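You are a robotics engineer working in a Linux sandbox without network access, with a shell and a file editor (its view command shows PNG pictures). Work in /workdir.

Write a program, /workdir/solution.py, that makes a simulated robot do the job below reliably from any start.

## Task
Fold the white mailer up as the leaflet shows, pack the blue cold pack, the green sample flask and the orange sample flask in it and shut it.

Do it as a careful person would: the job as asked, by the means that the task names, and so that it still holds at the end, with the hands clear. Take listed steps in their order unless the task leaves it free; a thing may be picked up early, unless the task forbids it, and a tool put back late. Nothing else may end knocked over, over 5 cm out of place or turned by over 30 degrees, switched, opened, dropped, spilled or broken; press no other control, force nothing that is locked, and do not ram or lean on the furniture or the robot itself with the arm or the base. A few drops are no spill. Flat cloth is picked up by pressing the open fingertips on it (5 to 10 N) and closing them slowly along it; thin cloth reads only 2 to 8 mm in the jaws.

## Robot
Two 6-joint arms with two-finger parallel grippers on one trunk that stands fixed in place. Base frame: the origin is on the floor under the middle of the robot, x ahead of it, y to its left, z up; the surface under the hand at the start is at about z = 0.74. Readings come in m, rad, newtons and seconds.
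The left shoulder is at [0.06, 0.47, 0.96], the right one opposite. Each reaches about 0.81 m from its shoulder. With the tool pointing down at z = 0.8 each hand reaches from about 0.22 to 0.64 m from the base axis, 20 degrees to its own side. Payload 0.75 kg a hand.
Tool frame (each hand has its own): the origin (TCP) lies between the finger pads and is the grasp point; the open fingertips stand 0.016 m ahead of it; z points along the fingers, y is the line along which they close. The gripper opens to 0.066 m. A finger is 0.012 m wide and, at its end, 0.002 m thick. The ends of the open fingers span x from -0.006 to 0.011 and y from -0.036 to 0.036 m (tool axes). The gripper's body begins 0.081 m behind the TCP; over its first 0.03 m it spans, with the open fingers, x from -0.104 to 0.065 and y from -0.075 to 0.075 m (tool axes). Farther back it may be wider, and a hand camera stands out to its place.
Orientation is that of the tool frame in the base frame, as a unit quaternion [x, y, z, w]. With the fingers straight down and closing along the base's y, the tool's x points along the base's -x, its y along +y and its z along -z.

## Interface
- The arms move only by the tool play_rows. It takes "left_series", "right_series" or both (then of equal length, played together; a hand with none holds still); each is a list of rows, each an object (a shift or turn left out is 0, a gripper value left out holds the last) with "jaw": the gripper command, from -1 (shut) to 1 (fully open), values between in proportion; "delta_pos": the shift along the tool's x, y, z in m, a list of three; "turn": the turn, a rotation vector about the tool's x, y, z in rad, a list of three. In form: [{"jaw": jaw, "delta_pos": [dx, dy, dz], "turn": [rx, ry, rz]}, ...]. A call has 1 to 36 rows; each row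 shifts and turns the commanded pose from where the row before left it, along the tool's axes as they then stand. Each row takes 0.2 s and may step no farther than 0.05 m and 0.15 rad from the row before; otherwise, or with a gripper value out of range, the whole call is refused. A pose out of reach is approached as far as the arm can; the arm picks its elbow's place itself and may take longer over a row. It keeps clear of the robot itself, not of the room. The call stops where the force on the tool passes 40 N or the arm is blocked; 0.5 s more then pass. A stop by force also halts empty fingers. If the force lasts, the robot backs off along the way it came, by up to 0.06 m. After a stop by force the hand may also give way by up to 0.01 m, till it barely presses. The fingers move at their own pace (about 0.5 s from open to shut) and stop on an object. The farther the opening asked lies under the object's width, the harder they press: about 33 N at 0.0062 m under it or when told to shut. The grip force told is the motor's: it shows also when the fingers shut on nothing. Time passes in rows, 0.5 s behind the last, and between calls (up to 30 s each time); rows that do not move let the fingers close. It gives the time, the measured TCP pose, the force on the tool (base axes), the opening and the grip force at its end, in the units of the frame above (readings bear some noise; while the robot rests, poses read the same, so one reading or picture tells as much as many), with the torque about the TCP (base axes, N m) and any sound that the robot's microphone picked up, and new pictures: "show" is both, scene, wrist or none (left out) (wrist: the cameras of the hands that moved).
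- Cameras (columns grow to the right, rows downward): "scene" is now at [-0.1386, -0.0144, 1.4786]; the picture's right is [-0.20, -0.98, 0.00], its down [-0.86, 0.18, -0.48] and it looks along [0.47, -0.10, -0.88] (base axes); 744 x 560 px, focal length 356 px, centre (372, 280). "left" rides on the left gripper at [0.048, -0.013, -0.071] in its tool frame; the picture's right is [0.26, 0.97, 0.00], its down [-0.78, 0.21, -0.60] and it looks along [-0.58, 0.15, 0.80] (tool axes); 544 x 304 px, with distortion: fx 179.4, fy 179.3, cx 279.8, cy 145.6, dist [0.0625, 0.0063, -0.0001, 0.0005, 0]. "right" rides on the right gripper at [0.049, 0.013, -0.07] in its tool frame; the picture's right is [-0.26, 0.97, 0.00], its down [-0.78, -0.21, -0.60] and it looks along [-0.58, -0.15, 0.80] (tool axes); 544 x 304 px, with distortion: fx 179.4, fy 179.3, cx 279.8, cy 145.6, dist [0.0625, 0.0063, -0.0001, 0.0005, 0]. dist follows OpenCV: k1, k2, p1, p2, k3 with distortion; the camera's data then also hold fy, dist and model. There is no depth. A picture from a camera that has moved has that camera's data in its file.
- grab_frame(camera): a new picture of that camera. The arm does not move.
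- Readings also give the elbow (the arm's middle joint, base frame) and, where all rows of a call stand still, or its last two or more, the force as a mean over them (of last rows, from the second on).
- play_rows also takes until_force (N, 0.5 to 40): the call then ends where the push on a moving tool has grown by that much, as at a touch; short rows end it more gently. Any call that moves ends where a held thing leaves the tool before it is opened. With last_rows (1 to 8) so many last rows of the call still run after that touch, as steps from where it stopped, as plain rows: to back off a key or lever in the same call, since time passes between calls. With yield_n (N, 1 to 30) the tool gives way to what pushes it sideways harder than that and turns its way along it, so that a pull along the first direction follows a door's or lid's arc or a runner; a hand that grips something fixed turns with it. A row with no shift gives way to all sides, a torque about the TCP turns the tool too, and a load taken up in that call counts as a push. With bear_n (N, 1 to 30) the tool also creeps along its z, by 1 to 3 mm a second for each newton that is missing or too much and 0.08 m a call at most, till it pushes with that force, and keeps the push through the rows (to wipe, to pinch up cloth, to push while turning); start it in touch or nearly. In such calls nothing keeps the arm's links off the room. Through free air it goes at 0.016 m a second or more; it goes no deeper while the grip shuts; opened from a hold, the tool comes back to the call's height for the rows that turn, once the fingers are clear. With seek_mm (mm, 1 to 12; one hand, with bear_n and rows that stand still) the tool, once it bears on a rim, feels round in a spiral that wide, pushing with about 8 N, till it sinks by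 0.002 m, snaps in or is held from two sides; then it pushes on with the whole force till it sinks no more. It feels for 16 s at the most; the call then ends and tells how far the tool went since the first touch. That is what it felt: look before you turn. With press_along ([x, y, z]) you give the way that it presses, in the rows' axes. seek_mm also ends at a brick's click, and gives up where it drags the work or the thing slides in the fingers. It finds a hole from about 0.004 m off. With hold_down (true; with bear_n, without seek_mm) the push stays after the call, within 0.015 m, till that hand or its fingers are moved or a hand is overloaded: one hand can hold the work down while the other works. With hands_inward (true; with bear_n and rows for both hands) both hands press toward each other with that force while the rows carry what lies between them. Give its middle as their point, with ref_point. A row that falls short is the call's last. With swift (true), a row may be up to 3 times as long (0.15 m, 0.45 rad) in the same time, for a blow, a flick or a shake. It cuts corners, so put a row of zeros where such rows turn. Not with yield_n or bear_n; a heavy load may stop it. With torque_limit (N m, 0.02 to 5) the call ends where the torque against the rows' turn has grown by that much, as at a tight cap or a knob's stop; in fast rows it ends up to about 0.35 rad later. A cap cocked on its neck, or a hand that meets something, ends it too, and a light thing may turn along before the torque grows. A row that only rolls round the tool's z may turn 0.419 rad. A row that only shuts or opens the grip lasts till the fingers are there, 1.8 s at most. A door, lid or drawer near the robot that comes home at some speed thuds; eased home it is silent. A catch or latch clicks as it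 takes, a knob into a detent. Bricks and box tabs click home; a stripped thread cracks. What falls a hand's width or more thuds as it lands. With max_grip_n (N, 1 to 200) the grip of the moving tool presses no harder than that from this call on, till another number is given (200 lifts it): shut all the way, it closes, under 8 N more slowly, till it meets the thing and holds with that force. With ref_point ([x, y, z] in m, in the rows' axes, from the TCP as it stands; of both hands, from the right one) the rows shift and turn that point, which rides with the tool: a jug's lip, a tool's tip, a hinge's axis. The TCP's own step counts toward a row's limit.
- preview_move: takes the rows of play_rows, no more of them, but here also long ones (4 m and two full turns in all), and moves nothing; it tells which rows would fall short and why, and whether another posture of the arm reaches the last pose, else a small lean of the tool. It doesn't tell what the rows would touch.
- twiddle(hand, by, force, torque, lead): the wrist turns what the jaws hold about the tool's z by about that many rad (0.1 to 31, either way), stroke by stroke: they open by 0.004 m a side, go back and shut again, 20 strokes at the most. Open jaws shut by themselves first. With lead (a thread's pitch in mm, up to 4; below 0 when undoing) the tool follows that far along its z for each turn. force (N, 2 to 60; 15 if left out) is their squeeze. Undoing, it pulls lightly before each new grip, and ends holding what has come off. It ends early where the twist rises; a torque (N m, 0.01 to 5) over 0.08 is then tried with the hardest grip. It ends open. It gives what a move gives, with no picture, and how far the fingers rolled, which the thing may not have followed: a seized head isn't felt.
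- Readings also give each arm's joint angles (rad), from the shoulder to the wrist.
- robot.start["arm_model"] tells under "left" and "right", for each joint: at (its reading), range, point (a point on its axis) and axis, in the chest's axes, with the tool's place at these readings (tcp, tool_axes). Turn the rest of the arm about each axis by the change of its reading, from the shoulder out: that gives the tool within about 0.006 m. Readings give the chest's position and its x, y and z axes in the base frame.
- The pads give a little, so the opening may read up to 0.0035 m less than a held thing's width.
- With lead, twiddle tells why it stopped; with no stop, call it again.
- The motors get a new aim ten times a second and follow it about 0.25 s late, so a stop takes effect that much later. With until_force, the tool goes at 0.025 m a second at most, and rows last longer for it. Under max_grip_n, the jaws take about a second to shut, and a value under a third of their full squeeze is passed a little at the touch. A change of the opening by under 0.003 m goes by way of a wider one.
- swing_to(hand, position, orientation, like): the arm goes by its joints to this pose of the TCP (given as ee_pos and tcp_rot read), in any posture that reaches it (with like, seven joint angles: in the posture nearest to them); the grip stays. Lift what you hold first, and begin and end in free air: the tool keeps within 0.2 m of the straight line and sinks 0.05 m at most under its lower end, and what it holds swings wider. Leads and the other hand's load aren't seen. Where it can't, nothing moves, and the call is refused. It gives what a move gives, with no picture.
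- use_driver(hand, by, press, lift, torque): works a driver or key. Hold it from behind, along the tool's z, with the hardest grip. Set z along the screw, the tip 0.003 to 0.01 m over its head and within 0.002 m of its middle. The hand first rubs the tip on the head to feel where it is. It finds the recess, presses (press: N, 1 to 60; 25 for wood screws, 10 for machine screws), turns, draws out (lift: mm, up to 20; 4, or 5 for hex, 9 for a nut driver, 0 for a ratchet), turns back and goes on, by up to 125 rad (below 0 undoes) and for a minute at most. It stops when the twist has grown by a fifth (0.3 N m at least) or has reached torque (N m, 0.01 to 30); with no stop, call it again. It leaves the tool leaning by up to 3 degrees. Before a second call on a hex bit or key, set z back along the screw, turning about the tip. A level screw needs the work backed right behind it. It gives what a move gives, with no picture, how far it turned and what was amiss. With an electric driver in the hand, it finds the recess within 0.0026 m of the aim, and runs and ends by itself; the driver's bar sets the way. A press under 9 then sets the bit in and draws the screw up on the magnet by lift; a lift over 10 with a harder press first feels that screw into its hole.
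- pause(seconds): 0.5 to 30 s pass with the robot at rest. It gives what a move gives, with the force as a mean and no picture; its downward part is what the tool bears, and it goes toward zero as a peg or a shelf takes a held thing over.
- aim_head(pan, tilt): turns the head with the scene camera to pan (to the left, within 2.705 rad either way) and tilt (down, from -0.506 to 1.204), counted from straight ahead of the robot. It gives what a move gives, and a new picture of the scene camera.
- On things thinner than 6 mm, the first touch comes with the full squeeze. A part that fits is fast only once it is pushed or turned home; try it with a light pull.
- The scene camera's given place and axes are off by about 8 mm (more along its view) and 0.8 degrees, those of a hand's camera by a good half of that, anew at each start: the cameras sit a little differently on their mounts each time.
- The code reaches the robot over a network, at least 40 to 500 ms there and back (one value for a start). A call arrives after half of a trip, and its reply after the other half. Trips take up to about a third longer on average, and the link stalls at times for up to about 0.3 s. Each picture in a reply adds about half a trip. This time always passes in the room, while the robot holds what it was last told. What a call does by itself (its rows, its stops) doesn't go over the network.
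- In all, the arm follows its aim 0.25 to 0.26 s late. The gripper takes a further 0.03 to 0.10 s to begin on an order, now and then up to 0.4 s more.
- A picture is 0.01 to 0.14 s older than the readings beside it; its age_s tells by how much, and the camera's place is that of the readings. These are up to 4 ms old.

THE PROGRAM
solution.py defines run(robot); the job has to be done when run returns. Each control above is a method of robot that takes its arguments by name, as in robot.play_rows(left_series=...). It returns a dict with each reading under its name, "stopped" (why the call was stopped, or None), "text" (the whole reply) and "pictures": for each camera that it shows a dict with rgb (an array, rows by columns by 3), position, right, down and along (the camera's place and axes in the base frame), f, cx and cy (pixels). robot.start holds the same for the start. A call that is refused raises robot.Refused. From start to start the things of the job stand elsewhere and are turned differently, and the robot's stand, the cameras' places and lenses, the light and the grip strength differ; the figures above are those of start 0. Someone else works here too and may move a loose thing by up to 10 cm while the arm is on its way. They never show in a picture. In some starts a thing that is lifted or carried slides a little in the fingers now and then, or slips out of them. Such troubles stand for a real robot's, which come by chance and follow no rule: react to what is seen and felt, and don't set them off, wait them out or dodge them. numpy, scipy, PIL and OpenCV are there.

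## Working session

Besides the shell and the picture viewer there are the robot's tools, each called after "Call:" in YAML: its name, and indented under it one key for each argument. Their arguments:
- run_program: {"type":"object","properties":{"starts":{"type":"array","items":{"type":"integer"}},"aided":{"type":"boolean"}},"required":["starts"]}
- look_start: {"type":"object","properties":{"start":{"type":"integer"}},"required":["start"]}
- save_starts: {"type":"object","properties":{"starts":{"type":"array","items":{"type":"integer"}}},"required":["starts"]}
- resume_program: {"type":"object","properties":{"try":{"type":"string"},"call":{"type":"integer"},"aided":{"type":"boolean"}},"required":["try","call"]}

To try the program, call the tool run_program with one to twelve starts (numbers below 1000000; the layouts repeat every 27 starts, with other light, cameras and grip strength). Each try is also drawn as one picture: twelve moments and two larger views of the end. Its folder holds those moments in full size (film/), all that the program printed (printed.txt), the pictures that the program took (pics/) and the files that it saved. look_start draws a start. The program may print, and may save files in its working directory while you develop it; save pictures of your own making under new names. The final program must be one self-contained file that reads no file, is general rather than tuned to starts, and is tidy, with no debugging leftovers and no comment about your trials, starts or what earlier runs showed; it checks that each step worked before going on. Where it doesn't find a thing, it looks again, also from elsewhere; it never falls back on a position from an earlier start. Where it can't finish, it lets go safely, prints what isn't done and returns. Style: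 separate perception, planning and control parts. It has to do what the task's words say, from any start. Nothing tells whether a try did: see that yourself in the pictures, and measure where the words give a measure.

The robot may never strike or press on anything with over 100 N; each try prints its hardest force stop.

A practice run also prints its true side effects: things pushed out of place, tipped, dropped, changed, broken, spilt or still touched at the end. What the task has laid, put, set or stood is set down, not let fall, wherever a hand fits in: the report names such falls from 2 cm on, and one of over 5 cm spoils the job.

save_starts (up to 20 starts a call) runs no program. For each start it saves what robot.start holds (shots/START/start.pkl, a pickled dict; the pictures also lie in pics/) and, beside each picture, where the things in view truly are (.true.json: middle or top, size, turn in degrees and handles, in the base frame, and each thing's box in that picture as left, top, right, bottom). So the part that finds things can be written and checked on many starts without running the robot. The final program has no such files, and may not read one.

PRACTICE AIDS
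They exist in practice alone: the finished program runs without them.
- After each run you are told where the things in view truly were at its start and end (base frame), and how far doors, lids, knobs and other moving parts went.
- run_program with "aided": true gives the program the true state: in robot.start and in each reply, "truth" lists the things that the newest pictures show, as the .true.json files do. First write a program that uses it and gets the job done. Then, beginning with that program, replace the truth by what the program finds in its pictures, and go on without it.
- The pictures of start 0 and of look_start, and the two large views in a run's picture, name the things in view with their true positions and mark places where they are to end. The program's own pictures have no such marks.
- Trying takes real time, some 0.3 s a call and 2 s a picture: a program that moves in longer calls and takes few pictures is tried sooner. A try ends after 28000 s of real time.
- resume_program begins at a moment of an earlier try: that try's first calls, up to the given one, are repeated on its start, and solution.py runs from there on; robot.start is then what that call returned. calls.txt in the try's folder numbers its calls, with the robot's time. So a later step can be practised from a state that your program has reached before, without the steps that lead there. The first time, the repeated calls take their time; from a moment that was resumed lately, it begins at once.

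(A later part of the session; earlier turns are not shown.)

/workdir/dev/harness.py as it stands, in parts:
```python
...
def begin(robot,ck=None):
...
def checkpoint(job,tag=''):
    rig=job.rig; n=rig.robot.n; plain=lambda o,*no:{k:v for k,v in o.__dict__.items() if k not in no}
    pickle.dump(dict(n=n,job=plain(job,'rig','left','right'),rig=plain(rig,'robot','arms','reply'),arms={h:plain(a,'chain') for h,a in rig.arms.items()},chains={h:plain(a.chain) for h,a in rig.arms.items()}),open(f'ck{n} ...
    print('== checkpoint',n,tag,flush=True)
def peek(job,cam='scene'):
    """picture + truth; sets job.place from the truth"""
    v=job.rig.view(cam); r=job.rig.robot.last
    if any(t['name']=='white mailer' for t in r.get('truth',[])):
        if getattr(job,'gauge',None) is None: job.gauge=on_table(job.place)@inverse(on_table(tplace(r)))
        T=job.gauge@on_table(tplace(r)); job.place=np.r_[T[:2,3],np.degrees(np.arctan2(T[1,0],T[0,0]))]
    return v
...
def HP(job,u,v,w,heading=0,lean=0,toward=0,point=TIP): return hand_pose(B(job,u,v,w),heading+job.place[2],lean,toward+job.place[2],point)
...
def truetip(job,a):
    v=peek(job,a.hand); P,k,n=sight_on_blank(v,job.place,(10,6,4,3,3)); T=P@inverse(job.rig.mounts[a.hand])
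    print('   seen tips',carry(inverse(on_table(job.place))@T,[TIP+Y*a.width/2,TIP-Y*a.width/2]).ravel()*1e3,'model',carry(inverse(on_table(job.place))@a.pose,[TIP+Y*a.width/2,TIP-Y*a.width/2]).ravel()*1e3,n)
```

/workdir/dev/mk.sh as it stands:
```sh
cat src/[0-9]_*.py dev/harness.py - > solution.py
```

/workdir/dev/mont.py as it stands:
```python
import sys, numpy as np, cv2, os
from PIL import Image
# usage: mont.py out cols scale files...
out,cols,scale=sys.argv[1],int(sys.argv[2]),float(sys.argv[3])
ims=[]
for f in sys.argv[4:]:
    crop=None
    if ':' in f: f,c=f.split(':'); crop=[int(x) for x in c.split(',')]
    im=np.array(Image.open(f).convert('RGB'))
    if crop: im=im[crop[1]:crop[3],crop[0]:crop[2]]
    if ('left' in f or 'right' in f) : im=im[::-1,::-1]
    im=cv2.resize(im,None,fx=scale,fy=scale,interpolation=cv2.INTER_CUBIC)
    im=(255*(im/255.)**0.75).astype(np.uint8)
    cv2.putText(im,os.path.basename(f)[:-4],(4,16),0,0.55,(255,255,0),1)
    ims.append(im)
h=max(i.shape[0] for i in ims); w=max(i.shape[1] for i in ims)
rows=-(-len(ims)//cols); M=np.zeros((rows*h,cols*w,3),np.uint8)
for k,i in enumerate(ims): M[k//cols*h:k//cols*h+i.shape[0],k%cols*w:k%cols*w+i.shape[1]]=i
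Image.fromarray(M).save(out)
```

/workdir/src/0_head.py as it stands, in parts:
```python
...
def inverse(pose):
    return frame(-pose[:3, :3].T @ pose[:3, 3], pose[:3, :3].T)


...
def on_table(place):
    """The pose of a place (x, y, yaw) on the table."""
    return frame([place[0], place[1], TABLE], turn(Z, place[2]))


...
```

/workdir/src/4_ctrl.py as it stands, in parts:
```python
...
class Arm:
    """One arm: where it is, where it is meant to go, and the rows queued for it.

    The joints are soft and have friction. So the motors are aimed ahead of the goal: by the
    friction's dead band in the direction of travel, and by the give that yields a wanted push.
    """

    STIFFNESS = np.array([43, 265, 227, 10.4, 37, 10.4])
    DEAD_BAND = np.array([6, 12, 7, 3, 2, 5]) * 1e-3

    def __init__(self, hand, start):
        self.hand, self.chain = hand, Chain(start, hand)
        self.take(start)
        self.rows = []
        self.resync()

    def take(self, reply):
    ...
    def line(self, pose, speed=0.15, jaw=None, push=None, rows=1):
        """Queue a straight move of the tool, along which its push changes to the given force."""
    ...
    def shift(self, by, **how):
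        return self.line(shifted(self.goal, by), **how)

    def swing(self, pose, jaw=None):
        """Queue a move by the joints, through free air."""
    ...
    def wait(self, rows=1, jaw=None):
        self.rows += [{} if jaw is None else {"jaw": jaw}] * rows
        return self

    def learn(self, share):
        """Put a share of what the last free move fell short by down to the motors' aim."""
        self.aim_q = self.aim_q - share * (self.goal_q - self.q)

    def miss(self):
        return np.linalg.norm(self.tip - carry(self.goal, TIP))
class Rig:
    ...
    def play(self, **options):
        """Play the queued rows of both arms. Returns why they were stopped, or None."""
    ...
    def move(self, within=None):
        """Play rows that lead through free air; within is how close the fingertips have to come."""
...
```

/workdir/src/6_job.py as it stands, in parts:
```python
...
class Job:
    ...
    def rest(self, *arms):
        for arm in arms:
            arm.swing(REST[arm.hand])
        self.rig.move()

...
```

```bash
cd /workdir; cat runs/016*/log.txt
```

```text
#26 t59 play R9 tip [ 326.6 -243.8    8.5] err [ 0.9 -1.7 -1.5] 0.7d F [ 1. -1.  3.] w 65.9 je [  1   5  -2 -18   2  16] lag [  5   7   9  21  -4 -12] 
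#27 t60 play R1 tip [ 324.5 -242.7    7.2] err [-1.1 -0.5 -2.8] 0.5d F [ 1.  1. -0.] w 65.9 je [ 1  8  0  0 -2  7] lag [ 5  4  7  3  0 -3] 
#28 t61 play R1 tip [ 323.6 -243.3    7.1] err [-2.1 -1.2 -2.9] 0.5d F [ 0.  1. -1.] w 65.9 je [ 1  7  2  0 -1  6] lag [ 5  5  5  3 -1 -2] 
#29 t62 play R1 tip [ 323.3 -242.7    7.2] err [-2.3 -0.6 -2.8] 0.8d F [ 4.  4. -4.] w 65.9 je [  2   7   1   4   0 -11] lag [ 4  5  6 -1 -2 15] 
#30 t63 play R1 tip [ 324.7 -241.6    8.8] err [-0.9  0.5 -1.2] 0.6d F [ 4.  4. -5.] w 65.9 je [  2   3   0   3  -2 -10] lag [ 4  9  7  0  0 14] 
#31 t0 grab right base [0.295, -0.243, 0.741] yaw -2 tilt 0 | 
   seen tips [ 24.6  35.6  10.5  25.1 -30.3  10.1] model [ 23.8  33.2   8.8  24.4 -32.7   8.8] 107
#32 t64 play R2 tip [ 327.  -239.7    8.8] err [1.4 2.2 5.8] 0.9d F [-2. -2.  3.] w 65.9 je [  1 -17   2   3   2  -9] lag [ 5 29  5  0 -4 14] 
#33 t65 play R2 tip [ 327.6 -241.1    7.5] err [2.1 0.8 4.5] 0.8d F [-2. -2.  3.] w 65.9 je [  0 -14   2  -7   0   0] lag [ 6 28  7  9 -3  5] 
#34 t67 play R2 tip [ 327.3 -241.3    6.9] err [1.7 0.5 3.9] 0.7d F [-2. -1.  3.] w 65.9 je [  1 -12   1  -7   2   1] lag [ 5 29  9  8 -5  4] 
#35 t68 play R2 tip [ 327.7 -240.9    6.5] err [2.1 1.  3.5] 0.9d F [0. 1. 3.] w 65.9 je [  1 -12   4  -6  -6   2] lag [ 5 32  8  6  3  3] 
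#36 t69 play R2 tip [ 326.8 -241.9    4.7] err [1.2 0.  1.7] 0.5d F [1. 1. 3.] w 65.9 je [ 1 -6  2 -8 -2  1] lag [ 5 29 12  6 -2  4] 
#37 t70 play R2 tip [ 325.6 -242.9    3.1] err [ 0.1 -1.   0.1] 0.5d F [1. 1. 3.] w 65.9 je [ 1 -3  5 -8 -6  2] lag [ 5 30 10  4  0  3] 
#38 t0 grab right base [0.295, -0.243, 0.741] yaw -2 tilt 0 | 
   seen tips [ 25.4  34.4   4.5  25.5 -31.5   4.3] model [ 24.9  31.9   3.   25.3 -34.    3.1] 105
#39 t72 play R4 tip [ 346.9 -244.9    2.9] err [ 1.4 -2.9 -0.1] 0.3d F [-6. -3.  2.] w 65.9 je [-6  0  1 -7  2 -5] lag [ 0 28  1  2 -3  0] 
#40 t0 grab right base [0.295, -0.243, 0.741] yaw -2 tilt 0 | 
   seen tips [ 46.8  32.8   3.8  47.  -33.1   4. ] model [ 46.3  30.6   2.8  46.6 -35.3   3.1] 109
#41 t74 play R4 tip [ 348.1 -226.4    2. ] err [ 2.6 -4.5 -1. ] 0.4d F [-4. -6.  2.] w 65.9 je [-10   2   2  -9  -1  -7] lag [16 27  1  4  0 12] 
#42 t0 grab right base [0.295, -0.243, 0.741] yaw -2 tilt 0 | 
   seen tips [ 47.4  51.6   3.2  47.5 -14.3   3.4] model [ 46.9  49.1   1.8  47.2 -16.8   2.1] 104
#43 t76 play R4 tip [ 329.2 -225.6    3.9] err [ 3.6 -3.6  0.9] 0.5d F [ 7.  4. -5.] w 65.9 je [-10  -5   4 -11  -6  -2] lag [16  9 11  6  1  7] 
#44 t0 grab right base [0.295, -0.243, 0.741] yaw -2 tilt 0 | 
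   seen tips [ 29.   51.2   5.3  29.1 -14.7   5.1] model [ 28.1  49.3   3.9  28.1 -16.6   3.9] 106
```

```bash
cd /workdir; python3 - <<'E'
s=open('src/4_ctrl.py').read()
s=s.replace('''        self.aim_q = self.aim_q - share * (self.goal_q - self.q)
''','''        self.aim_q = self.aim_q - share * (self.goal_q - self.q)
        self.loaded_q = self.q
''').replace("DEAD_BAND = np.array([6, 12, 7, 3, 2, 5])","DEAD_BAND = np.array([6, 13, 7, 3, 2, 5])")
open('src/4_ctrl.py','w').write(s)
E
sh dev/mk.sh <<'E'
def run(robot):
    job=begin(robot,'/workdir/runs/014_start13/ck25.pkl'); rig=job.rig; L,R=job.left,job.right; rig.robot.jv=1
    R.swing(HP(job,25,0,40)).line(HP(job,25,0,10),.08); rig.move(.0015)
    R.line(HP(job,25,0,3),.03); rig.play()
    for f in (2,4,6,9,12,16,20,12,6):
        R.shift(O,push=-f*Z,rows=1).wait(2); rig.play(); print('     ',f,R.force,rig.reply['right_wrist_torque'])
    for d in ([.02,0,0],[0,.02,0],[-.02,0,0],[0,-.02,0]):
        R.shift(d,speed=.03); rig.play(); peek(job)
    R.shift(.04*Z,push=O); rig.move(); job.rest(R)
    L.swing(HP(job,0,155,60,-90,35,-90)).line(HP(job,0,155,10,-90,35,-90),.08); rig.move(.002); truetip(job,L)
    L.line(HP(job,0,155,3,-90,35,-90),.03); rig.play()
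    for f in (2,4,6,9,12,16,12,6):
        L.shift(O,push=-f*Z,rows=1).wait(2); rig.play(); print('     ',f,L.force,rig.reply['left_wrist_torque'])
    truetip(job,L)
    for d in ([.02,0,0],[0,.02,0],[-.02,0,0],[0,-.02,0]):
        L.shift(d,speed=.03); rig.play(); peek(job)
E
```

```text
(no output)
```

Call:
resume_program:
  try: "014_start13"
  call: 25
  aided: true

```text
start 13: the program ran to its end; ended at 112 s after 46 calls; force stops 0; side effects: sample box left side is still touched; picture: runs/017_start13/film.png
truly, at the start (base frame, m): white mailer middle [0.295, -0.243, 0.741], turned -92.0 degrees; blue cold pack middle [0.355, 0.093, 0.748], turned 11.0 degrees; white mailer inside top [0.299, -0.243, 0.743], turned -92.0 degrees; green sample flask middle [0.508, -0.024, 0.749], turned -65.0 degrees; orange sample flask middle [0.545, -0.453, 0.749], turned -124.0 degrees; white mailer right back ear middle [0.386, -0.362, 0.741], turned to 0.0 degrees (shut 90.0, open 0.0); white mailer right lid wing middle [0.482, -0.359, 0.741], turned to 0.0 degrees (shut 90.0, open 0.0); white mailer left inner wall middle [0.303, -0.031, 0.741], turned to 0.0 degrees (shut 90.0, open 0.0); white mailer left wall top middle [0.301, -0.071, 0.741], turned to 0.0 degrees (shut 90.0, open 0.0); white mailer left outer wall middle [0.3, -0.112, 0.741], turned to -0.0 degrees (shut 90.0, open 0.0); white mailer right wall top middle [0.289, -0.414, 0.741], turned to 0.0 degrees (shut 90.0, open 0.0); white mailer right outer wall middle [0.291, -0.374, 0.741], turned to -0.0 degrees (shut 90.0, open 0.0); white mailer right inner wall middle [0.288, -0.455, 0.741], turned to 0.0 degrees (shut 90.0, open 0.0); white mailer back wall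 middle [0.392, -0.246, 0.741], turned to -0.0 degrees (shut 90.0, open 0.0); white mailer lid middle [0.487, -0.249, 0.741], turned to -0.0 degrees (shut 90.0, open 0.0); white mailer left front ear middle [0.204, -0.123, 0.741], turned to -0.0 degrees (shut 90.0, open 0.0)
truly, at the end (base frame, m): white mailer middle [0.303, -0.232, 0.742], turned -95.0 degrees; blue cold pack middle [0.355, 0.093, 0.748], turned 11.0 degrees; white mailer inside top [0.307, -0.232, 0.743], turned -95.0 degrees; green sample flask middle [0.508, -0.024, 0.749], turned -65.0 degrees; orange sample flask middle [0.545, -0.453, 0.749], turned -124.0 degrees; white mailer left wall top middle [0.32, -0.061, 0.741], turned to 0.9 degrees (shut 90.0, open 0.0); white mailer left outer wall middle [0.316, -0.102, 0.741], turned to -0.1 degrees (shut 90.0, open 0.0); white mailer left inner wall middle [0.323, -0.021, 0.742], turned to -0.0 degrees (shut 90.0, open 0.0); white mailer left back ear middle [0.409, -0.125, 0.742], turned to 0.0 degrees (shut 90.0, open 0.0); white mailer left front ear middle [0.22, -0.107, 0.742], turned to 0.0 degrees (shut 90.0, open 0.0); white mailer back wall middle [0.4, -0.241, 0.742], turned to -0.1 degrees (shut 90.0, open 0.0); white mailer front wall middle [0.208, -0.223, 0.742], turned to 0.1 degrees (shut 90.0, open 0.0); white mailer left lid wing middle [0.504, -0.141, 0.742], turned to 0.1 degrees (shut 90.0, open 0.0); white mailer right inner wall middle [0.283, -0.443, 0.742], turned to 0.0 degrees (shut 90.0, open 0.0); white mailer right wall top middle [0.287, -0.403, 0.742], turned to 0.0 degrees (shut 90.0, open 0.0); white mailer right back ear middle [0.387, -0.357, 0.742], turned to 0.0 degrees (shut 90.0, open 0.0)
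truly, parts that move: white mailer right back ear turns from 90 (shut) to 0 (open) degrees: 0 at the start, 0 to 0 on the way, 0 at the end; white mailer right lid wing turns from 90 (shut) to 0 (open) degrees: 0 at the start, 0 to 0.2 on the way, 0.2 at the end; white mailer left inner wall turns from 90 (shut) to 0 (open) degrees: 0 at the start, 0 to 0 on the way, -0 at the end; white mailer left wall top turns from 90 (shut) to 0 (open) degrees: 0 at the start, 0 to 0.9 on the way, 0.9 at the end; white mailer left outer wall turns from 90 (shut) to 0 (open) degrees: -0 at the start, -0.1 to -0 on the way, -0.1 at the end; white mailer right wall top turns from 90 (shut) to 0 (open) degrees: 0 at the start, 0 to 0 on the way, 0 at the end; white mailer right outer wall turns from 90 (shut) to 0 (open) degrees: -0 at the start, -0 to 0.1 on the way, 0 at the end; white mailer right inner wall turns from 90 (shut) to 0 (open) degrees: 0 at the start, 0 to 0 on the way, 0 at the end
```

```bash
cd /workdir; cat runs/017*/log.txt
```

```text
#26 t59 play R9 tip [ 326.5 -243.5    8.3] err [ 0.8 -1.4 -1.7] 0.5d F [ 1. -1.  3.] w 65.9 je [  0   6  -2 -11   0   7] lag [ 6  7  9 14 -2 -3] 
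#27 t60 play R1 tip [ 325.2 -243.2    8. ] err [-0.4 -1.1 -2. ] 0.4d F [ 5.  4. -6.] w 65.9 je [ 0  6 -1 -5  0  6] lag [  6 -10   8   8  -2 -11] 
#28 t61 play R1 tip [ 327.2 -241.8   12. ] err [1.5 0.3 2. ] 0.6d F [ 5.  3. -5.] w 65.9 je [ 1 -5  0 -8  0  1] lag [ 5 -8  7 11 -2 -6] 
#29 t62 play R1 tip [ 326.2 -240.7   12.4] err [0.6 1.4 2.4] 0.5d F [0. 0. 3.] w 65.9 je [ 0 -7  0  4  0  1] lag [ 3 10  7 -1 -1 -6] 
#30 t63 play R1 tip [ 324.3 -243.5    6.7] err [-1.4 -1.4 -3.3] 0.7d F [-0.  0.  3.] w 65.9 je [ 1 10  0 -3  1 -3] lag [ 2  3  7  0 -2 -2] 
#31 t64 play R2 tip [ 323.8 -243.9    1.5] err [-1.8 -1.8 -1.5] 0.7d F [-2. -2. 10.] w 65.9 je [ 1  3  2 -3  5 -2] lag [ 2 10  5  1 -7 -3] 
#32 t65 play R3 tip [ 323.9 -243.7    1.4] err [-1.7 -1.6 -1.6] 0.6d F [-0. -0. 13.] w 65.4 je [ 2  3  2 -5  3  0] lag [ 1 12  6  2 -5 -5] 
      2 [-0.2 -0.5 13.4] [0.29, 0.09, -0.01]
#33 t67 play R3 tip [ 323.9 -243.7    1.4] err [-1.7 -1.6 -1.6] 0.7d F [-4. -2. 12.] w 65.8 je [ 1  4  1 -3  5 -2] lag [ 2 14  9  0 -8 -3] 
      4 [-3.8 -2.5 11.8] [0.47, -0.12, 0.0]
#34 t68 play R3 tip [ 324.  -243.8    1.4] err [-1.6 -1.7 -1.6] 0.6d F [-1. -0. 16.] w 65.8 je [ 1  3  2 -5  3  0] lag [ 1 17  9  2 -6 -5] 
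      6 [-1.1 -0.2 16.1] [0.34, 0.09, 0.0]
#35 t69 play R3 tip [ 323.9 -243.8    1.4] err [-1.7 -1.7 -1.6] 0.5d F [-4. -3. 16.] w 65.8 je [ 1  3  3 -3  1 -3] lag [ 2 22 10 -1 -5 -2] 
      9 [-3.5 -2.6 15.9] [0.31, -0.12, -0.04]
#36 t71 play R3 tip [ 324.  -243.9    1.4] err [-1.6 -1.8 -1.6] 0.5d F [ 1.  0. 21.] w 65.8 je [ 0  3  3 -3  1 -3] lag [ 2 26 12 -2 -6 -1] 
      12 [ 0.8  0.5 21.3] [-0.01, 0.1, -0.02]
#37 t72 play R3 tip [ 324.1 -244.     1.3] err [-1.5 -1.9 -1.7] 0.5d F [ 0.  1. 25.] w 65.8 je [ 0  3  3 -3  0 -4] lag [ 3 31 15 -2 -7 -1] 
      16 [ 0.1  0.8 24.6] [-0.03, 0.2, -0.18]
#38 t73 play R3 tip [ 324.1 -244.     1.4] err [-1.5 -1.9 -1.6] 0.5d F [-4. -2. 26.] w 65.8 je [ 0  3  3 -3  1 -4] lag [ 3 36 18 -3 -8 -1] 
      20 [-4.3 -2.3 26.4] [0.13, -0.04, -0.16]
#39 t75 play R3 tip [ 323.8 -243.6    1.4] err [-1.8 -1.5 -1.6] 0.5d F [-2. -1.  1.] w 66.0 je [ 0  3  3  2  1 -8] lag [ 3 -1 -2 -3 -3  3] 
      12 [-1.9 -0.9  1. ] [-0.07, 0.01, -0.03]
#40 t76 play R3 tip [ 324.6 -242.4    2. ] err [-1.  -0.2 -1. ] 0.4d F [-1. -0. -2.] w 66.1 je [ 0  4 -2  4  4 -6] lag [ 3 -9 -1 -2 -3  1] 
      6 [-0.8 -0.4 -2.1] [-0.1, 0.1, -0.08]
#41 t78 play R4 tip [ 339.9 -239.1    1.6] err [-5.7  3.  -1.4] 0.8d F [-11.  -5.  17.] w 66.0 je [15  3  3  2  4  4] lag [-21  18  -5  -1  -3  -9] 
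#42 t0 grab scene base [0.309, -0.239, 0.741] yaw -2 tilt 0 | 
#43 t80 play R4 tip [ 347.4 -228.3    1.3] err [ 1.9 -6.1 -1.7] 1.0d F [-6. -8. 14.] w 65.3 je [-15   4   2  -3   4   2] lag [21 18 -4  4 -4  3] 
#44 t0 grab scene base [0.316, -0.229, 0.741] yaw -3 tilt 0 | 
#45 t81 play R4 tip [ 328.6 -225.     1.4] err [ 3.1 -2.8 -1.6] 0.3d F [ 8.  3. -1.] w 66.1 je [-10   7  -5  -5   2  -4] lag [ 16 -12  17   6  -6   9] 
#46 t0 grab scene base [0.305, -0.226, 0.741] yaw -4 tilt 0 | 
#47 t84 play R4 tip [ 325.2 -241.4    1.5] err [-0.3  0.8 -1.5] 0.3d F [ 4.  7. -1.] w 65.9 je [ 1  7 -5  2  3 -2] lag [ -7 -12  16   0  -6  -2] 
#48 t0 grab scene base [0.303, -0.236, 0.741] yaw -3 tilt 0 | 
#49 t85 play R2 tip [ 326.  -242.8   42.4] err [ 0.5 -0.6 -0.7] 0.2d F [-2.  1. -6.] w 65.9 je [-4  2  0  5 -1 -8] lag [ -2 -15  -7  -2   3   3] 
#50 t87 play R7 tip [ 358.7 -450.   209.3] err [-1.3  0.  -0.7] 0.3d F [-0.  1. -4.] w 65.9 je [-4 -4  7  6 -4 -5] lag [ -2  -9 -14  -9   6   0] 
#51 t91 play L14 tip [315.3 -78.1   7.9] err [-1.6  1.2 -2.1] 0.6d F [-6.  9.  5.] w 66.1 je [  2   2  -1 -15   5  17] lag [  4  11  -6  18  -7 -22] 
#52 t92 play L1 tip [316.2 -80.3   8.9] err [-0.7 -0.9 -1.1] 0.1d F [-4.  4.  3.] w 66.1 je [ 2  3 -1  3 -4 -3] lag [-3  3 -3  0  2 -2] 
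#53 t0 grab left base [0.303, -0.236, 0.741] yaw -3 tilt 0 | 
   seen tips [ 33.6 152.6   9.8 -32.5 152.6   9.8] model [ 32.2 153.9   8.9 -33.9 153.9   8.8] 197
#54 t93 play L2 tip [317.3 -80.5   4.9] err [ 0.2 -1.2  1.9] 0.4d F [-7.  8.  5.] w 66.1 je [-1 -2 -1 12  0 -7] lag [-5 15 -6 -9 -2  2] 
#55 t94 play L3 tip [317.2 -80.2   4.8] err [ 0.1 -1.   1.8] 0.6d F [-5.  5.  7.] w 66.0 je [ -2  -1  -2  13   4 -20] lag [ -4  19   7 -27   0  15] 
      2 [-5.2  5.1  6.8] [-0.1, 0.02, 0.18]
#56 t96 play L3 tip [317.3 -80.1   4.7] err [ 0.2 -0.9  1.7] 0.6d F [ 0. -4.  7.] w 66.1 je [ -1  -1  -2  10   3 -17] lag [ -5  23  15 -35   3  12] 
      4 [ 0.2 -3.8  7.1] [-0.1, 0.29, 0.11]
#57 t97 play L3 tip [317.3 -80.2   4.7] err [ 0.2 -1.   1.7] 0.8d F [ 1. -5. 11.] w 66.1 je [ 1 -2 -2 -3 -1 -9] lag [ -7  29  17 -34   9   4] 
      6 [ 0.9 -4.6 10.6] [-0.07, 0.47, 0.04]
#58 t98 play L3 tip [317.1 -79.6   5. ] err [ 0.  -0.4  2. ] 1.3d F [-2. -1. 12.] w 66.0 je [  3  -4  -2 -20   2  -1] lag [ -9  38  22 -33  10  -4] 
      9 [-2.5 -1.3 12.1] [-0.24, 0.3, 0.34]
#59 t100 play L3 tip [317.1 -79.4   5. ] err [ 0.1 -0.1  2.1] 1.4d F [-2. -1. 15.] w 66.0 je [  3  -5  -2 -25   1   2] lag [ -9  45  26 -44  13  -7] 
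      12 [-1.9 -1.2 15. ] [-0.23, 0.47, 0.37]
#60 t101 play L3 tip [317.1 -79.4   5.1] err [-0.  -0.1  2.1] 1.7d F [-0. -5. 20.] w 65.6 je [  4  -6   0 -26  -1   0] lag [-10  55  31 -65  20  -5] 
      16 [-0.2 -4.8 19.6] [-0.22, 0.72, 0.47]
#61 t102 play L3 tip [316.9 -78.8   5.4] err [-0.2  0.4  2.4] 2.8d F [ 3. -8.  6.] w 66.0 je [  3  -6  -1 -31   5 -15] lag [ -9  21  12 -32   6  10] 
      12 [ 2.9 -7.9  6.5] [0.05, 0.29, 0.07]
#62 t104 play L3 tip [318.9 -78.9   6.1] err [1.9 0.3 3.1] 1.9d F [ 2. -6.  2.] w 66.0 je [ -2  -7   0 -11   1 -22] lag [ -4   7   1 -19   3  18] 
      6 [ 2.  -6.4  1.8] [0.13, 0.09, -0.06]
#63 t0 grab left base [0.302, -0.234, 0.742] yaw -4 tilt 0 | Lt=1 
   seen tips [ 35.8 151.2   7.3 -30.1 152.3   5.8] model [ 34.5 153.2   6.9 -31.5 154.2   5.4] 191
#64 t106 play L4 tip [323.9 -83.3   4.3] err [-13.1  -4.1   1.4] 2.1d F [-10.   9.  14.] w 66.0 je [ 21  -6   6  -1   7 -13] lag [-27  33  -4 -37   1  18] 
#65 t0 grab scene base [0.305, -0.238, 0.742] yaw -4 tilt 0 | Lt=1 
#66 t108 play L4 tip [331.8 -62.3   5.2] err [-5.3 -3.1  2.2] 1.5d F [  4. -11.   1.] w 66.0 je [11 -5  0 -7  1 -9] lag [-17   5  15 -25   2   4] 
#67 t0 grab scene base [0.306, -0.22, 0.742] yaw -7 tilt 0 | Lt=1 
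#68 t110 play L4 tip [325.8 -55.5   5.4] err [8.8 3.7 2.4] 1.1d F [ 8. -9.  2.] w 65.7 je [-14  -6   2 -11  -4 -11] lag [ 20   6  14 -18   6   6] 
#69 t0 grab scene base [0.301, -0.214, 0.742] yaw -6 tilt 0 | Lt=1 
#70 t111 play L4 tip [325.8 -73.8   4.9] err [8.7 5.4 1.9] 0.9d F [-4. 12. 13.] w 65.9 je [-16  -7   4 -14   3 -11] lag [ 22  33  -2 -22   5  16] 
#71 t0 grab scene base [0.303, -0.232, 0.742] yaw -5 tilt 0 | Lt=1 
```

```bash
cd /workdir; sed -i 's/DEAD_BAND = np.array(\[6, 13, 7, 3, 2, 5\])/DEAD_BAND = np.array([5, 10, 6, 2, 2, 4])/' src/4_ctrl.py
sh dev/mk.sh <<'E'
def run(robot):
    job=begin(robot,'/workdir/runs/014_start13/ck25.pkl'); rig=job.rig; L,R=job.left,job.right
    R.swing(HP(job,35,0,40)).line(HP(job,35,0,10),.08); rig.move()
    R.line(HP(job,35,0,2),.04).shift(O,push=-4*Z,rows=1); rig.play()
    for k in range(3):
        R.line(on_table([.25,-.24,-10])@inverse(on_table(job.place))@R.goal,.06,rows=3); rig.play(); peek(job)
    R.shift(.04*Z,push=O); rig.move(); peek(job)
    R.shift(.03*Z).swing(HP(job,330,30,60,90),jaw=-1); L.swing(HP(job,0,150,60,-90,35,-90)).line(HP(job,0,150,10,-90,35,-90),.08); rig.move()
    L.line(HP(job,0,150,3,-90,35,-90),.04).shift(O,push=-10*Z,rows=2); rig.play(); peek(job)
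    R.line(HP(job,328,30,6,90),.08); rig.move(); peek(job,'right')
    checkpoint(job,'ready to lift flap')
    R.line(HP(job,328,30,0,90),.03).shift(O,push=-2*Z); rig.play()
    for u in (320,314,308,300):
        R.line(HP(job,u,30,0,90),.03); rig.play(); peek(job,'right')
E
```

```text
(no output)
```

Call:
resume_program:
  try: "014_start13"
  call: 25
  aided: true

```text
start 13: the program ran to its end; ended at 82 s after 24 calls; force stops 0; side effects: sample box left side is still touched; sample box flap is still touched; picture: runs/018_start13/film.png
truly, at the start (base frame, m): white mailer middle [0.295, -0.243, 0.741], turned -92.0 degrees; blue cold pack middle [0.355, 0.093, 0.748], turned 11.0 degrees; white mailer inside top [0.299, -0.243, 0.743], turned -92.0 degrees; green sample flask middle [0.508, -0.024, 0.749], turned -65.0 degrees; orange sample flask middle [0.545, -0.453, 0.749], turned -124.0 degrees; white mailer right back ear middle [0.386, -0.362, 0.741], turned to 0.0 degrees (shut 90.0, open 0.0); white mailer right lid wing middle [0.482, -0.359, 0.741], turned to 0.0 degrees (shut 90.0, open 0.0); white mailer left inner wall middle [0.303, -0.031, 0.741], turned to 0.0 degrees (shut 90.0, open 0.0); white mailer left wall top middle [0.301, -0.071, 0.741], turned to 0.0 degrees (shut 90.0, open 0.0); white mailer left outer wall middle [0.3, -0.112, 0.741], turned to -0.0 degrees (shut 90.0, open 0.0); white mailer right wall top middle [0.289, -0.414, 0.741], turned to 0.0 degrees (shut 90.0, open 0.0); white mailer right outer wall middle [0.291, -0.374, 0.741], turned to -0.0 degrees (shut 90.0, open 0.0); white mailer right inner wall middle [0.288, -0.455, 0.741], turned to 0.0 degrees (shut 90.0,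 open 0.0); white mailer back wall middle [0.392, -0.246, 0.741], turned to -0.0 degrees (shut 90.0, open 0.0); white mailer lid middle [0.487, -0.249, 0.741], turned to -0.0 degrees (shut 90.0, open 0.0); white mailer left front ear middle [0.204, -0.123, 0.741], turned to -0.0 degrees (shut 90.0, open 0.0)
truly, at the end (base frame, m): white mailer middle [0.244, -0.239, 0.742], turned -98.0 degrees; blue cold pack middle [0.355, 0.093, 0.748], turned 11.0 degrees; white mailer inside top [0.248, -0.24, 0.743], turned -98.0 degrees; green sample flask middle [0.508, -0.024, 0.749], turned -65.0 degrees; orange sample flask middle [0.545, -0.453, 0.749], turned -124.0 degrees; white mailer left wall top middle [0.269, -0.069, 0.741], turned to 0.8 degrees (shut 90.0, open 0.0); white mailer left outer wall middle [0.263, -0.11, 0.741], turned to -0.1 degrees (shut 90.0, open 0.0); white mailer tuck flap middle [0.524, -0.281, 0.742], turned to -0.0 degrees (shut 90.0, open 0.0); white mailer left inner wall middle [0.275, -0.03, 0.742], turned to 0.0 degrees (shut 90.0, open 0.0); white mailer left front ear middle [0.167, -0.11, 0.742], turned to 0.0 degrees (shut 90.0, open 0.0); white mailer left back ear middle [0.355, -0.138, 0.742], turned to 0.0 degrees (shut 90.0, open 0.0); white mailer lid middle [0.433, -0.268, 0.742], turned to 0.1 degrees (shut 90.0, open 0.0); white mailer left lid wing middle [0.449, -0.159, 0.742], turned to 0.0 degrees (shut 90.0, open 0.0); white mailer front wall middle [0.149, -0.225, 0.742], turned to 0.0 degrees (shut 90.0, open 0.0); white mailer back wall middle [0.34, -0.254, 0.742], turned to -0.1 degrees (shut 90.0, open 0.0); white mailer right lid wing middle [0.417, -0.376, 0.742], turned to 0.0 degrees (shut 90.0, open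 0.0)
truly, parts that move: white mailer right back ear turns from 90 (shut) to 0 (open) degrees: 0 at the start, 0 to 0 on the way, 0 at the end; white mailer right lid wing turns from 90 (shut) to 0 (open) degrees: 0 at the start, 0 to 0 on the way, 0 at the end; white mailer left inner wall turns from 90 (shut) to 0 (open) degrees: 0 at the start, 0 to 0 on the way, 0 at the end; white mailer left wall top turns from 90 (shut) to 0 (open) degrees: 0 at the start, 0 to 0.8 on the way, 0.8 at the end; white mailer left outer wall turns from 90 (shut) to 0 (open) degrees: -0 at the start, -0.1 to -0 on the way, -0.1 at the end; white mailer right wall top turns from 90 (shut) to 0 (open) degrees: 0 at the start, 0 to 0 on the way, 0 at the end; white mailer right outer wall turns from 90 (shut) to 0 (open) degrees: -0 at the start, -0 to -0 on the way, 0 at the end; white mailer right inner wall turns from 90 (shut) to 0 (open) degrees: 0 at the start, 0 to 0 on the way, 0 at the end
```

```bash
cd /workdir; cat runs/018*/log.txt; ls runs/018*/pics
```

```text
#26 t59 play R9 tip [ 337.2 -243.8   10.1] err [ 1.6 -1.3  0.1] 0.6d F [ 1. -1.  3.] w 65.9 je [  0   1  -3 -14   4   7] lag [ 5  9  9 16 -6 -4] 
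#27 t60 play R2 tip [ 336.7 -244.1    1.6] err [ 1.1 -1.7 -0.4] 0.5d F [-2. -2.  9.] w 65.8 je [ -1   1   0 -12  -1   5] lag [ 6 14  9 12 -2 -9] 
#28 t62 play R5 tip [ 288.5 -249.2    1.3] err [ 4.1 -3.1 -0.7] 0.6d F [ 6.  3. -4.] w 65.9 je [-10   5  -6 -17   4   7] lag [ 15 -10  14  17  -7  -3] 
#29 t0 grab scene base [0.274, -0.243, 0.741] yaw -4 tilt 0 | 
#30 t64 play R3 tip [ 259.  -248.2    1. ] err [ 4.7 -2.9 -1. ] 0.6d F [ 6.  3. -4.] w 65.9 je [-11   6  -6 -21   2   8] lag [ 16 -11  14  22  -5  -4] 
#31 t0 grab scene base [0.264, -0.242, 0.741] yaw -5 tilt 0 | 
#32 t65 play R3 tip [ 239.3 -245.8    1.1] err [ 4.6 -2.3 -0.9] 0.7d F [ 5.  4. -5.] w 65.8 je [ -9   5  -4 -25  -1  12] lag [ 14 -11  12  26  -2  -8] 
#33 t0 grab scene base [0.255, -0.24, 0.742] yaw -5 tilt 0 | 
#34 t67 play R2 tip [ 237.4 -245.1   40.9] err [ 2.7 -1.6 -1.1] 0.7d F [ 1. -2. -5.] w 65.9 je [ -2   5  -1 -19  -3  17] lag [  7 -15  -5  21   5 -13] 
#35 t0 grab scene base [0.255, -0.24, 0.742] yaw -5 tilt 0 | 
#36 t71 play L16 tip [274.  -89.1   9. ] err [-0.7  0.3 -1. ] 0.4d F [-3.  7.  5.] w 66.1 je [  2   2  -3 -17   2  16] lag [  3   8  -3  19  -4 -20] R16 tip [ 590.8 -243.2   55.4] err [-1.2 -3.2 -4.6] 1.0d F [-17.  -8.   1.] w 0.0 je [-3  9 -2 -5  6  7] lag [ -2   1  -4   3  -4 -11] 
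#37 t73 play L3 tip [273.4 -89.2   4.9] err [-1.3  0.3  1.9] 1.0d F [-2. -0. 12.] w 66.0 je [  4  -6   1 -26   3  13] lag [ -7  38  20 -27  10 -17] 
#38 t0 grab scene base [0.255, -0.24, 0.742] yaw -6 tilt 0 | Lt=0 
#39 t75 play R4 tip [ 590.  -239.2    4. ] err [ 0.3  0.2 -2. ] 0.5d F [-0. -1.  4.] w 0.0 je [  1  15 -24  -2  16  -1] lag [  4  -5  30   4 -18   5] 
#40 t0 grab right base [0.255, -0.24, 0.742] yaw -6 tilt 0 | Lt=0 
== checkpoint 40 ready to lift flap
#41 t76 play R2 tip [ 589.8 -238.3   -0.5] err [ 0.2  1.1 -0.5] 0.1d F [-4. -3.  5.] w 0.0 je [ 1  5 -8  0  3 -1] lag [ 1  7 16  2 -6  5] 
#42 t77 play R2 tip [ 585.3 -239.2   -0.6] err [ 3.5 -0.5 -0.6] 0.4d F [18.  7. -1.] w 0.0 je [ -5  11 -21   5   5  -6] lag [ 10 -17  29  -2  -8  10] 
#43 t0 grab right base [0.255, -0.24, 0.742] yaw -6 tilt 0 | Lt=0 
#44 t78 play R1 tip [ 580.3 -240.3   -0.6] err [ 4.5 -2.2 -0.6] 0.4d F [19.  6. -3.] w 0.0 je [ -8   9 -16   4   0  -9] lag [ 13 -15  25  -1  -3  13] 
#45 t0 grab right base [0.254, -0.24, 0.742] yaw -6 tilt 0 | Lt=0 
#46 t80 play R2 tip [ 577.1 -244.7   -0.6] err [ 7.6 -6.6 -0.6] 0.6d F [20.  6. -3.] w 0.0 je [-15  11 -20  -2   0 -10] lag [ 20 -17  28   5  -2  14] 
#47 t0 grab right base [0.251, -0.239, 0.742] yaw -7 tilt 0 | Lt=1 
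#48 t82 play R3 tip [ 569.5 -256.1   -0.5] err [ 11.4 -13.9  -0.5] 1.4d F [20.  3. -4.] w 0.0 je [-27   6 -11 -11 -12  -8] lag [ 32 -12  19  14   9  12] 
#49 t0 grab right base [0.244, -0.239, 0.742] yaw -8 tilt 0 | Lt=1 
034_scene.json
034_scene.png
039_scene.json
039_scene.png
041_scene.json
041_scene.png
043_scene.json
043_scene.png
045_scene.json
045_scene.png
049_scene.json
049_scene.png
051_right.json
051_right.png
054_right.json
054_right.png
057_right.json
057_right.png
059_right.json
059_right.png
061_right.json
061_right.png
```

```bash
cd /workdir; sh dev/mk.sh <<'E'
def run(robot):
    job=begin(robot,'/workdir/runs/018_start13/ck40.pkl'); rig=job.rig; L,R=job.left,job.right; rig.robot.jv=0
    R.line(HP(job,328,30,0,90),.03).shift(O,push=-2*Z)
    R.line(HP(job,313,30,0,90),.04)
    for u,w in ((308,6),(303,20),(297,38),(290,56)): R.line(HP(job,u,30,w,90),.2,push=O)
    rig.play(); peek(job,'right'); peek(job); peek(job,'left')
E
```

```text
(no output)
```

Call:
resume_program:
  try: "018_start13"
  call: 40
  aided: true

```text
start 13: the program ran to its end; ended at 78 s after 4 calls; force stops 0; side effects: sample box flap is still touched; sample box left side is still touched; picture: runs/019_start13/film.png
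truly, at the start (base frame, m): white mailer middle [0.295, -0.243, 0.741], turned -92.0 degrees; blue cold pack middle [0.355, 0.093, 0.748], turned 11.0 degrees; white mailer inside top [0.299, -0.243, 0.743], turned -92.0 degrees; green sample flask middle [0.508, -0.024, 0.749], turned -65.0 degrees; orange sample flask middle [0.545, -0.453, 0.749], turned -124.0 degrees; white mailer right back ear middle [0.386, -0.362, 0.741], turned to 0.0 degrees (shut 90.0, open 0.0); white mailer right lid wing middle [0.482, -0.359, 0.741], turned to 0.0 degrees (shut 90.0, open 0.0); white mailer left inner wall middle [0.303, -0.031, 0.741], turned to 0.0 degrees (shut 90.0, open 0.0); white mailer left wall top middle [0.301, -0.071, 0.741], turned to 0.0 degrees (shut 90.0, open 0.0); white mailer left outer wall middle [0.3, -0.112, 0.741], turned to -0.0 degrees (shut 90.0, open 0.0); white mailer right wall top middle [0.289, -0.414, 0.741], turned to 0.0 degrees (shut 90.0, open 0.0); white mailer right outer wall middle [0.291, -0.374, 0.741], turned to -0.0 degrees (shut 90.0, open 0.0); white mailer right inner wall middle [0.288, -0.455, 0.741], turned to 0.0 degrees (shut 90.0, open 0.0); white mailer back wall middle [0.392, -0.246, 0.741], turned to -0.0 degrees (shut 90.0, open 0.0); white mailer lid middle [0.487, -0.249, 0.741], turned to -0.0 degrees (shut 90.0, open 0.0); white mailer left front ear middle [0.204, -0.123, 0.741], turned to -0.0 degrees (shut 90.0, open 0.0)
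truly, at the end (base frame, m): white mailer middle [0.246, -0.24, 0.742], turned -98.0 degrees; blue cold pack middle [0.355, 0.093, 0.748], turned 11.0 degrees; white mailer inside top [0.25, -0.24, 0.743], turned -98.0 degrees; green sample flask middle [0.508, -0.024, 0.749], turned -65.0 degrees; orange sample flask middle [0.545, -0.453, 0.749], turned -124.0 degrees; white mailer left wall top middle [0.27, -0.069, 0.741], turned to 0.7 degrees (shut 90.0, open 0.0); white mailer left outer wall middle [0.265, -0.11, 0.741], turned to -0.1 degrees (shut 90.0, open 0.0); white mailer tuck flap middle [0.52, -0.279, 0.788], turned to 3.6 degrees (shut 90.0, open 0.0); white mailer left inner wall middle [0.276, -0.03, 0.742], turned to 0.0 degrees (shut 90.0, open 0.0); white mailer left front ear middle [0.168, -0.111, 0.742], turned to 0.0 degrees (shut 90.0, open 0.0); white mailer left back ear middle [0.356, -0.138, 0.745], turned to 0.0 degrees (shut 90.0, open 0.0); white mailer lid middle [0.433, -0.266, 0.763], turned to 8.4 degrees (shut 90.0, open 0.0); white mailer left lid wing middle [0.449, -0.157, 0.763], turned to 0.0 degrees (shut 90.0, open 0.0); white mailer front wall middle [0.151, -0.226, 0.742], turned to 0.0 degrees (shut 90.0, open 0.0); white mailer back wall middle [0.341, -0.253, 0.745], turned to 5.8 degrees (shut 90.0, open 0.0); mailer leaflet middle [0.754, -0.24, 0.873], turned -90.0 degrees
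truly, parts that move: white mailer right back ear turns from 90 (shut) to 0 (open) degrees: 0 at the start, 0 to 0 on the way, 0 at the end; white mailer right lid wing turns from 90 (shut) to 0 (open) degrees: 0 at the start, 0 to 0 on the way, 0 at the end; white mailer left inner wall turns from 90 (shut) to 0 (open) degrees: 0 at the start, 0 to 0 on the way, 0 at the end; white mailer left wall top turns from 90 (shut) to 0 (open) degrees: 0 at the start, 0 to 0.7 on the way, 0.7 at the end; white mailer left outer wall turns from 90 (shut) to 0 (open) degrees: -0 at the start, -0.1 to -0 on the way, -0.1 at the end; white mailer right wall top turns from 90 (shut) to 0 (open) degrees: 0 at the start, 0 to 0 on the way, 0 at the end; white mailer right outer wall turns from 90 (shut) to 0 (open) degrees: -0 at the start, -0 to -0 on the way, 0 at the end; white mailer right inner wall turns from 90 (shut) to 0 (open) degrees: 0 at the start, 0 to 0 on the way, 0 at the end
```

```bash
cd /workdir; cat runs/019*/log.txt; python3 dev/mont.py tmp/a.png 2 1.3 runs/018*/pics/05[47]_right.png runs/019*/pics/*_right.png runs/019*/pics/*_left.png
```

```text
#41 t77 play R8 tip [ 564.3 -252.7   55.9] err [ 12.4 -16.9  -0.1] 1.7d F [19.  1. -3.] w 0.0 
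#42 t0 grab right base [0.246, -0.24, 0.742] yaw -8 tilt 0 | B=6 Lt=1 lid=8 flap=4 
#43 t0 grab scene base [0.246, -0.24, 0.742] yaw -8 tilt 0 | B=6 Lt=1 lid=8 flap=4 
#44 t0 grab left base [0.246, -0.24, 0.742] yaw -8 tilt 0 | B=6 Lt=1 lid=8 flap=4 
```

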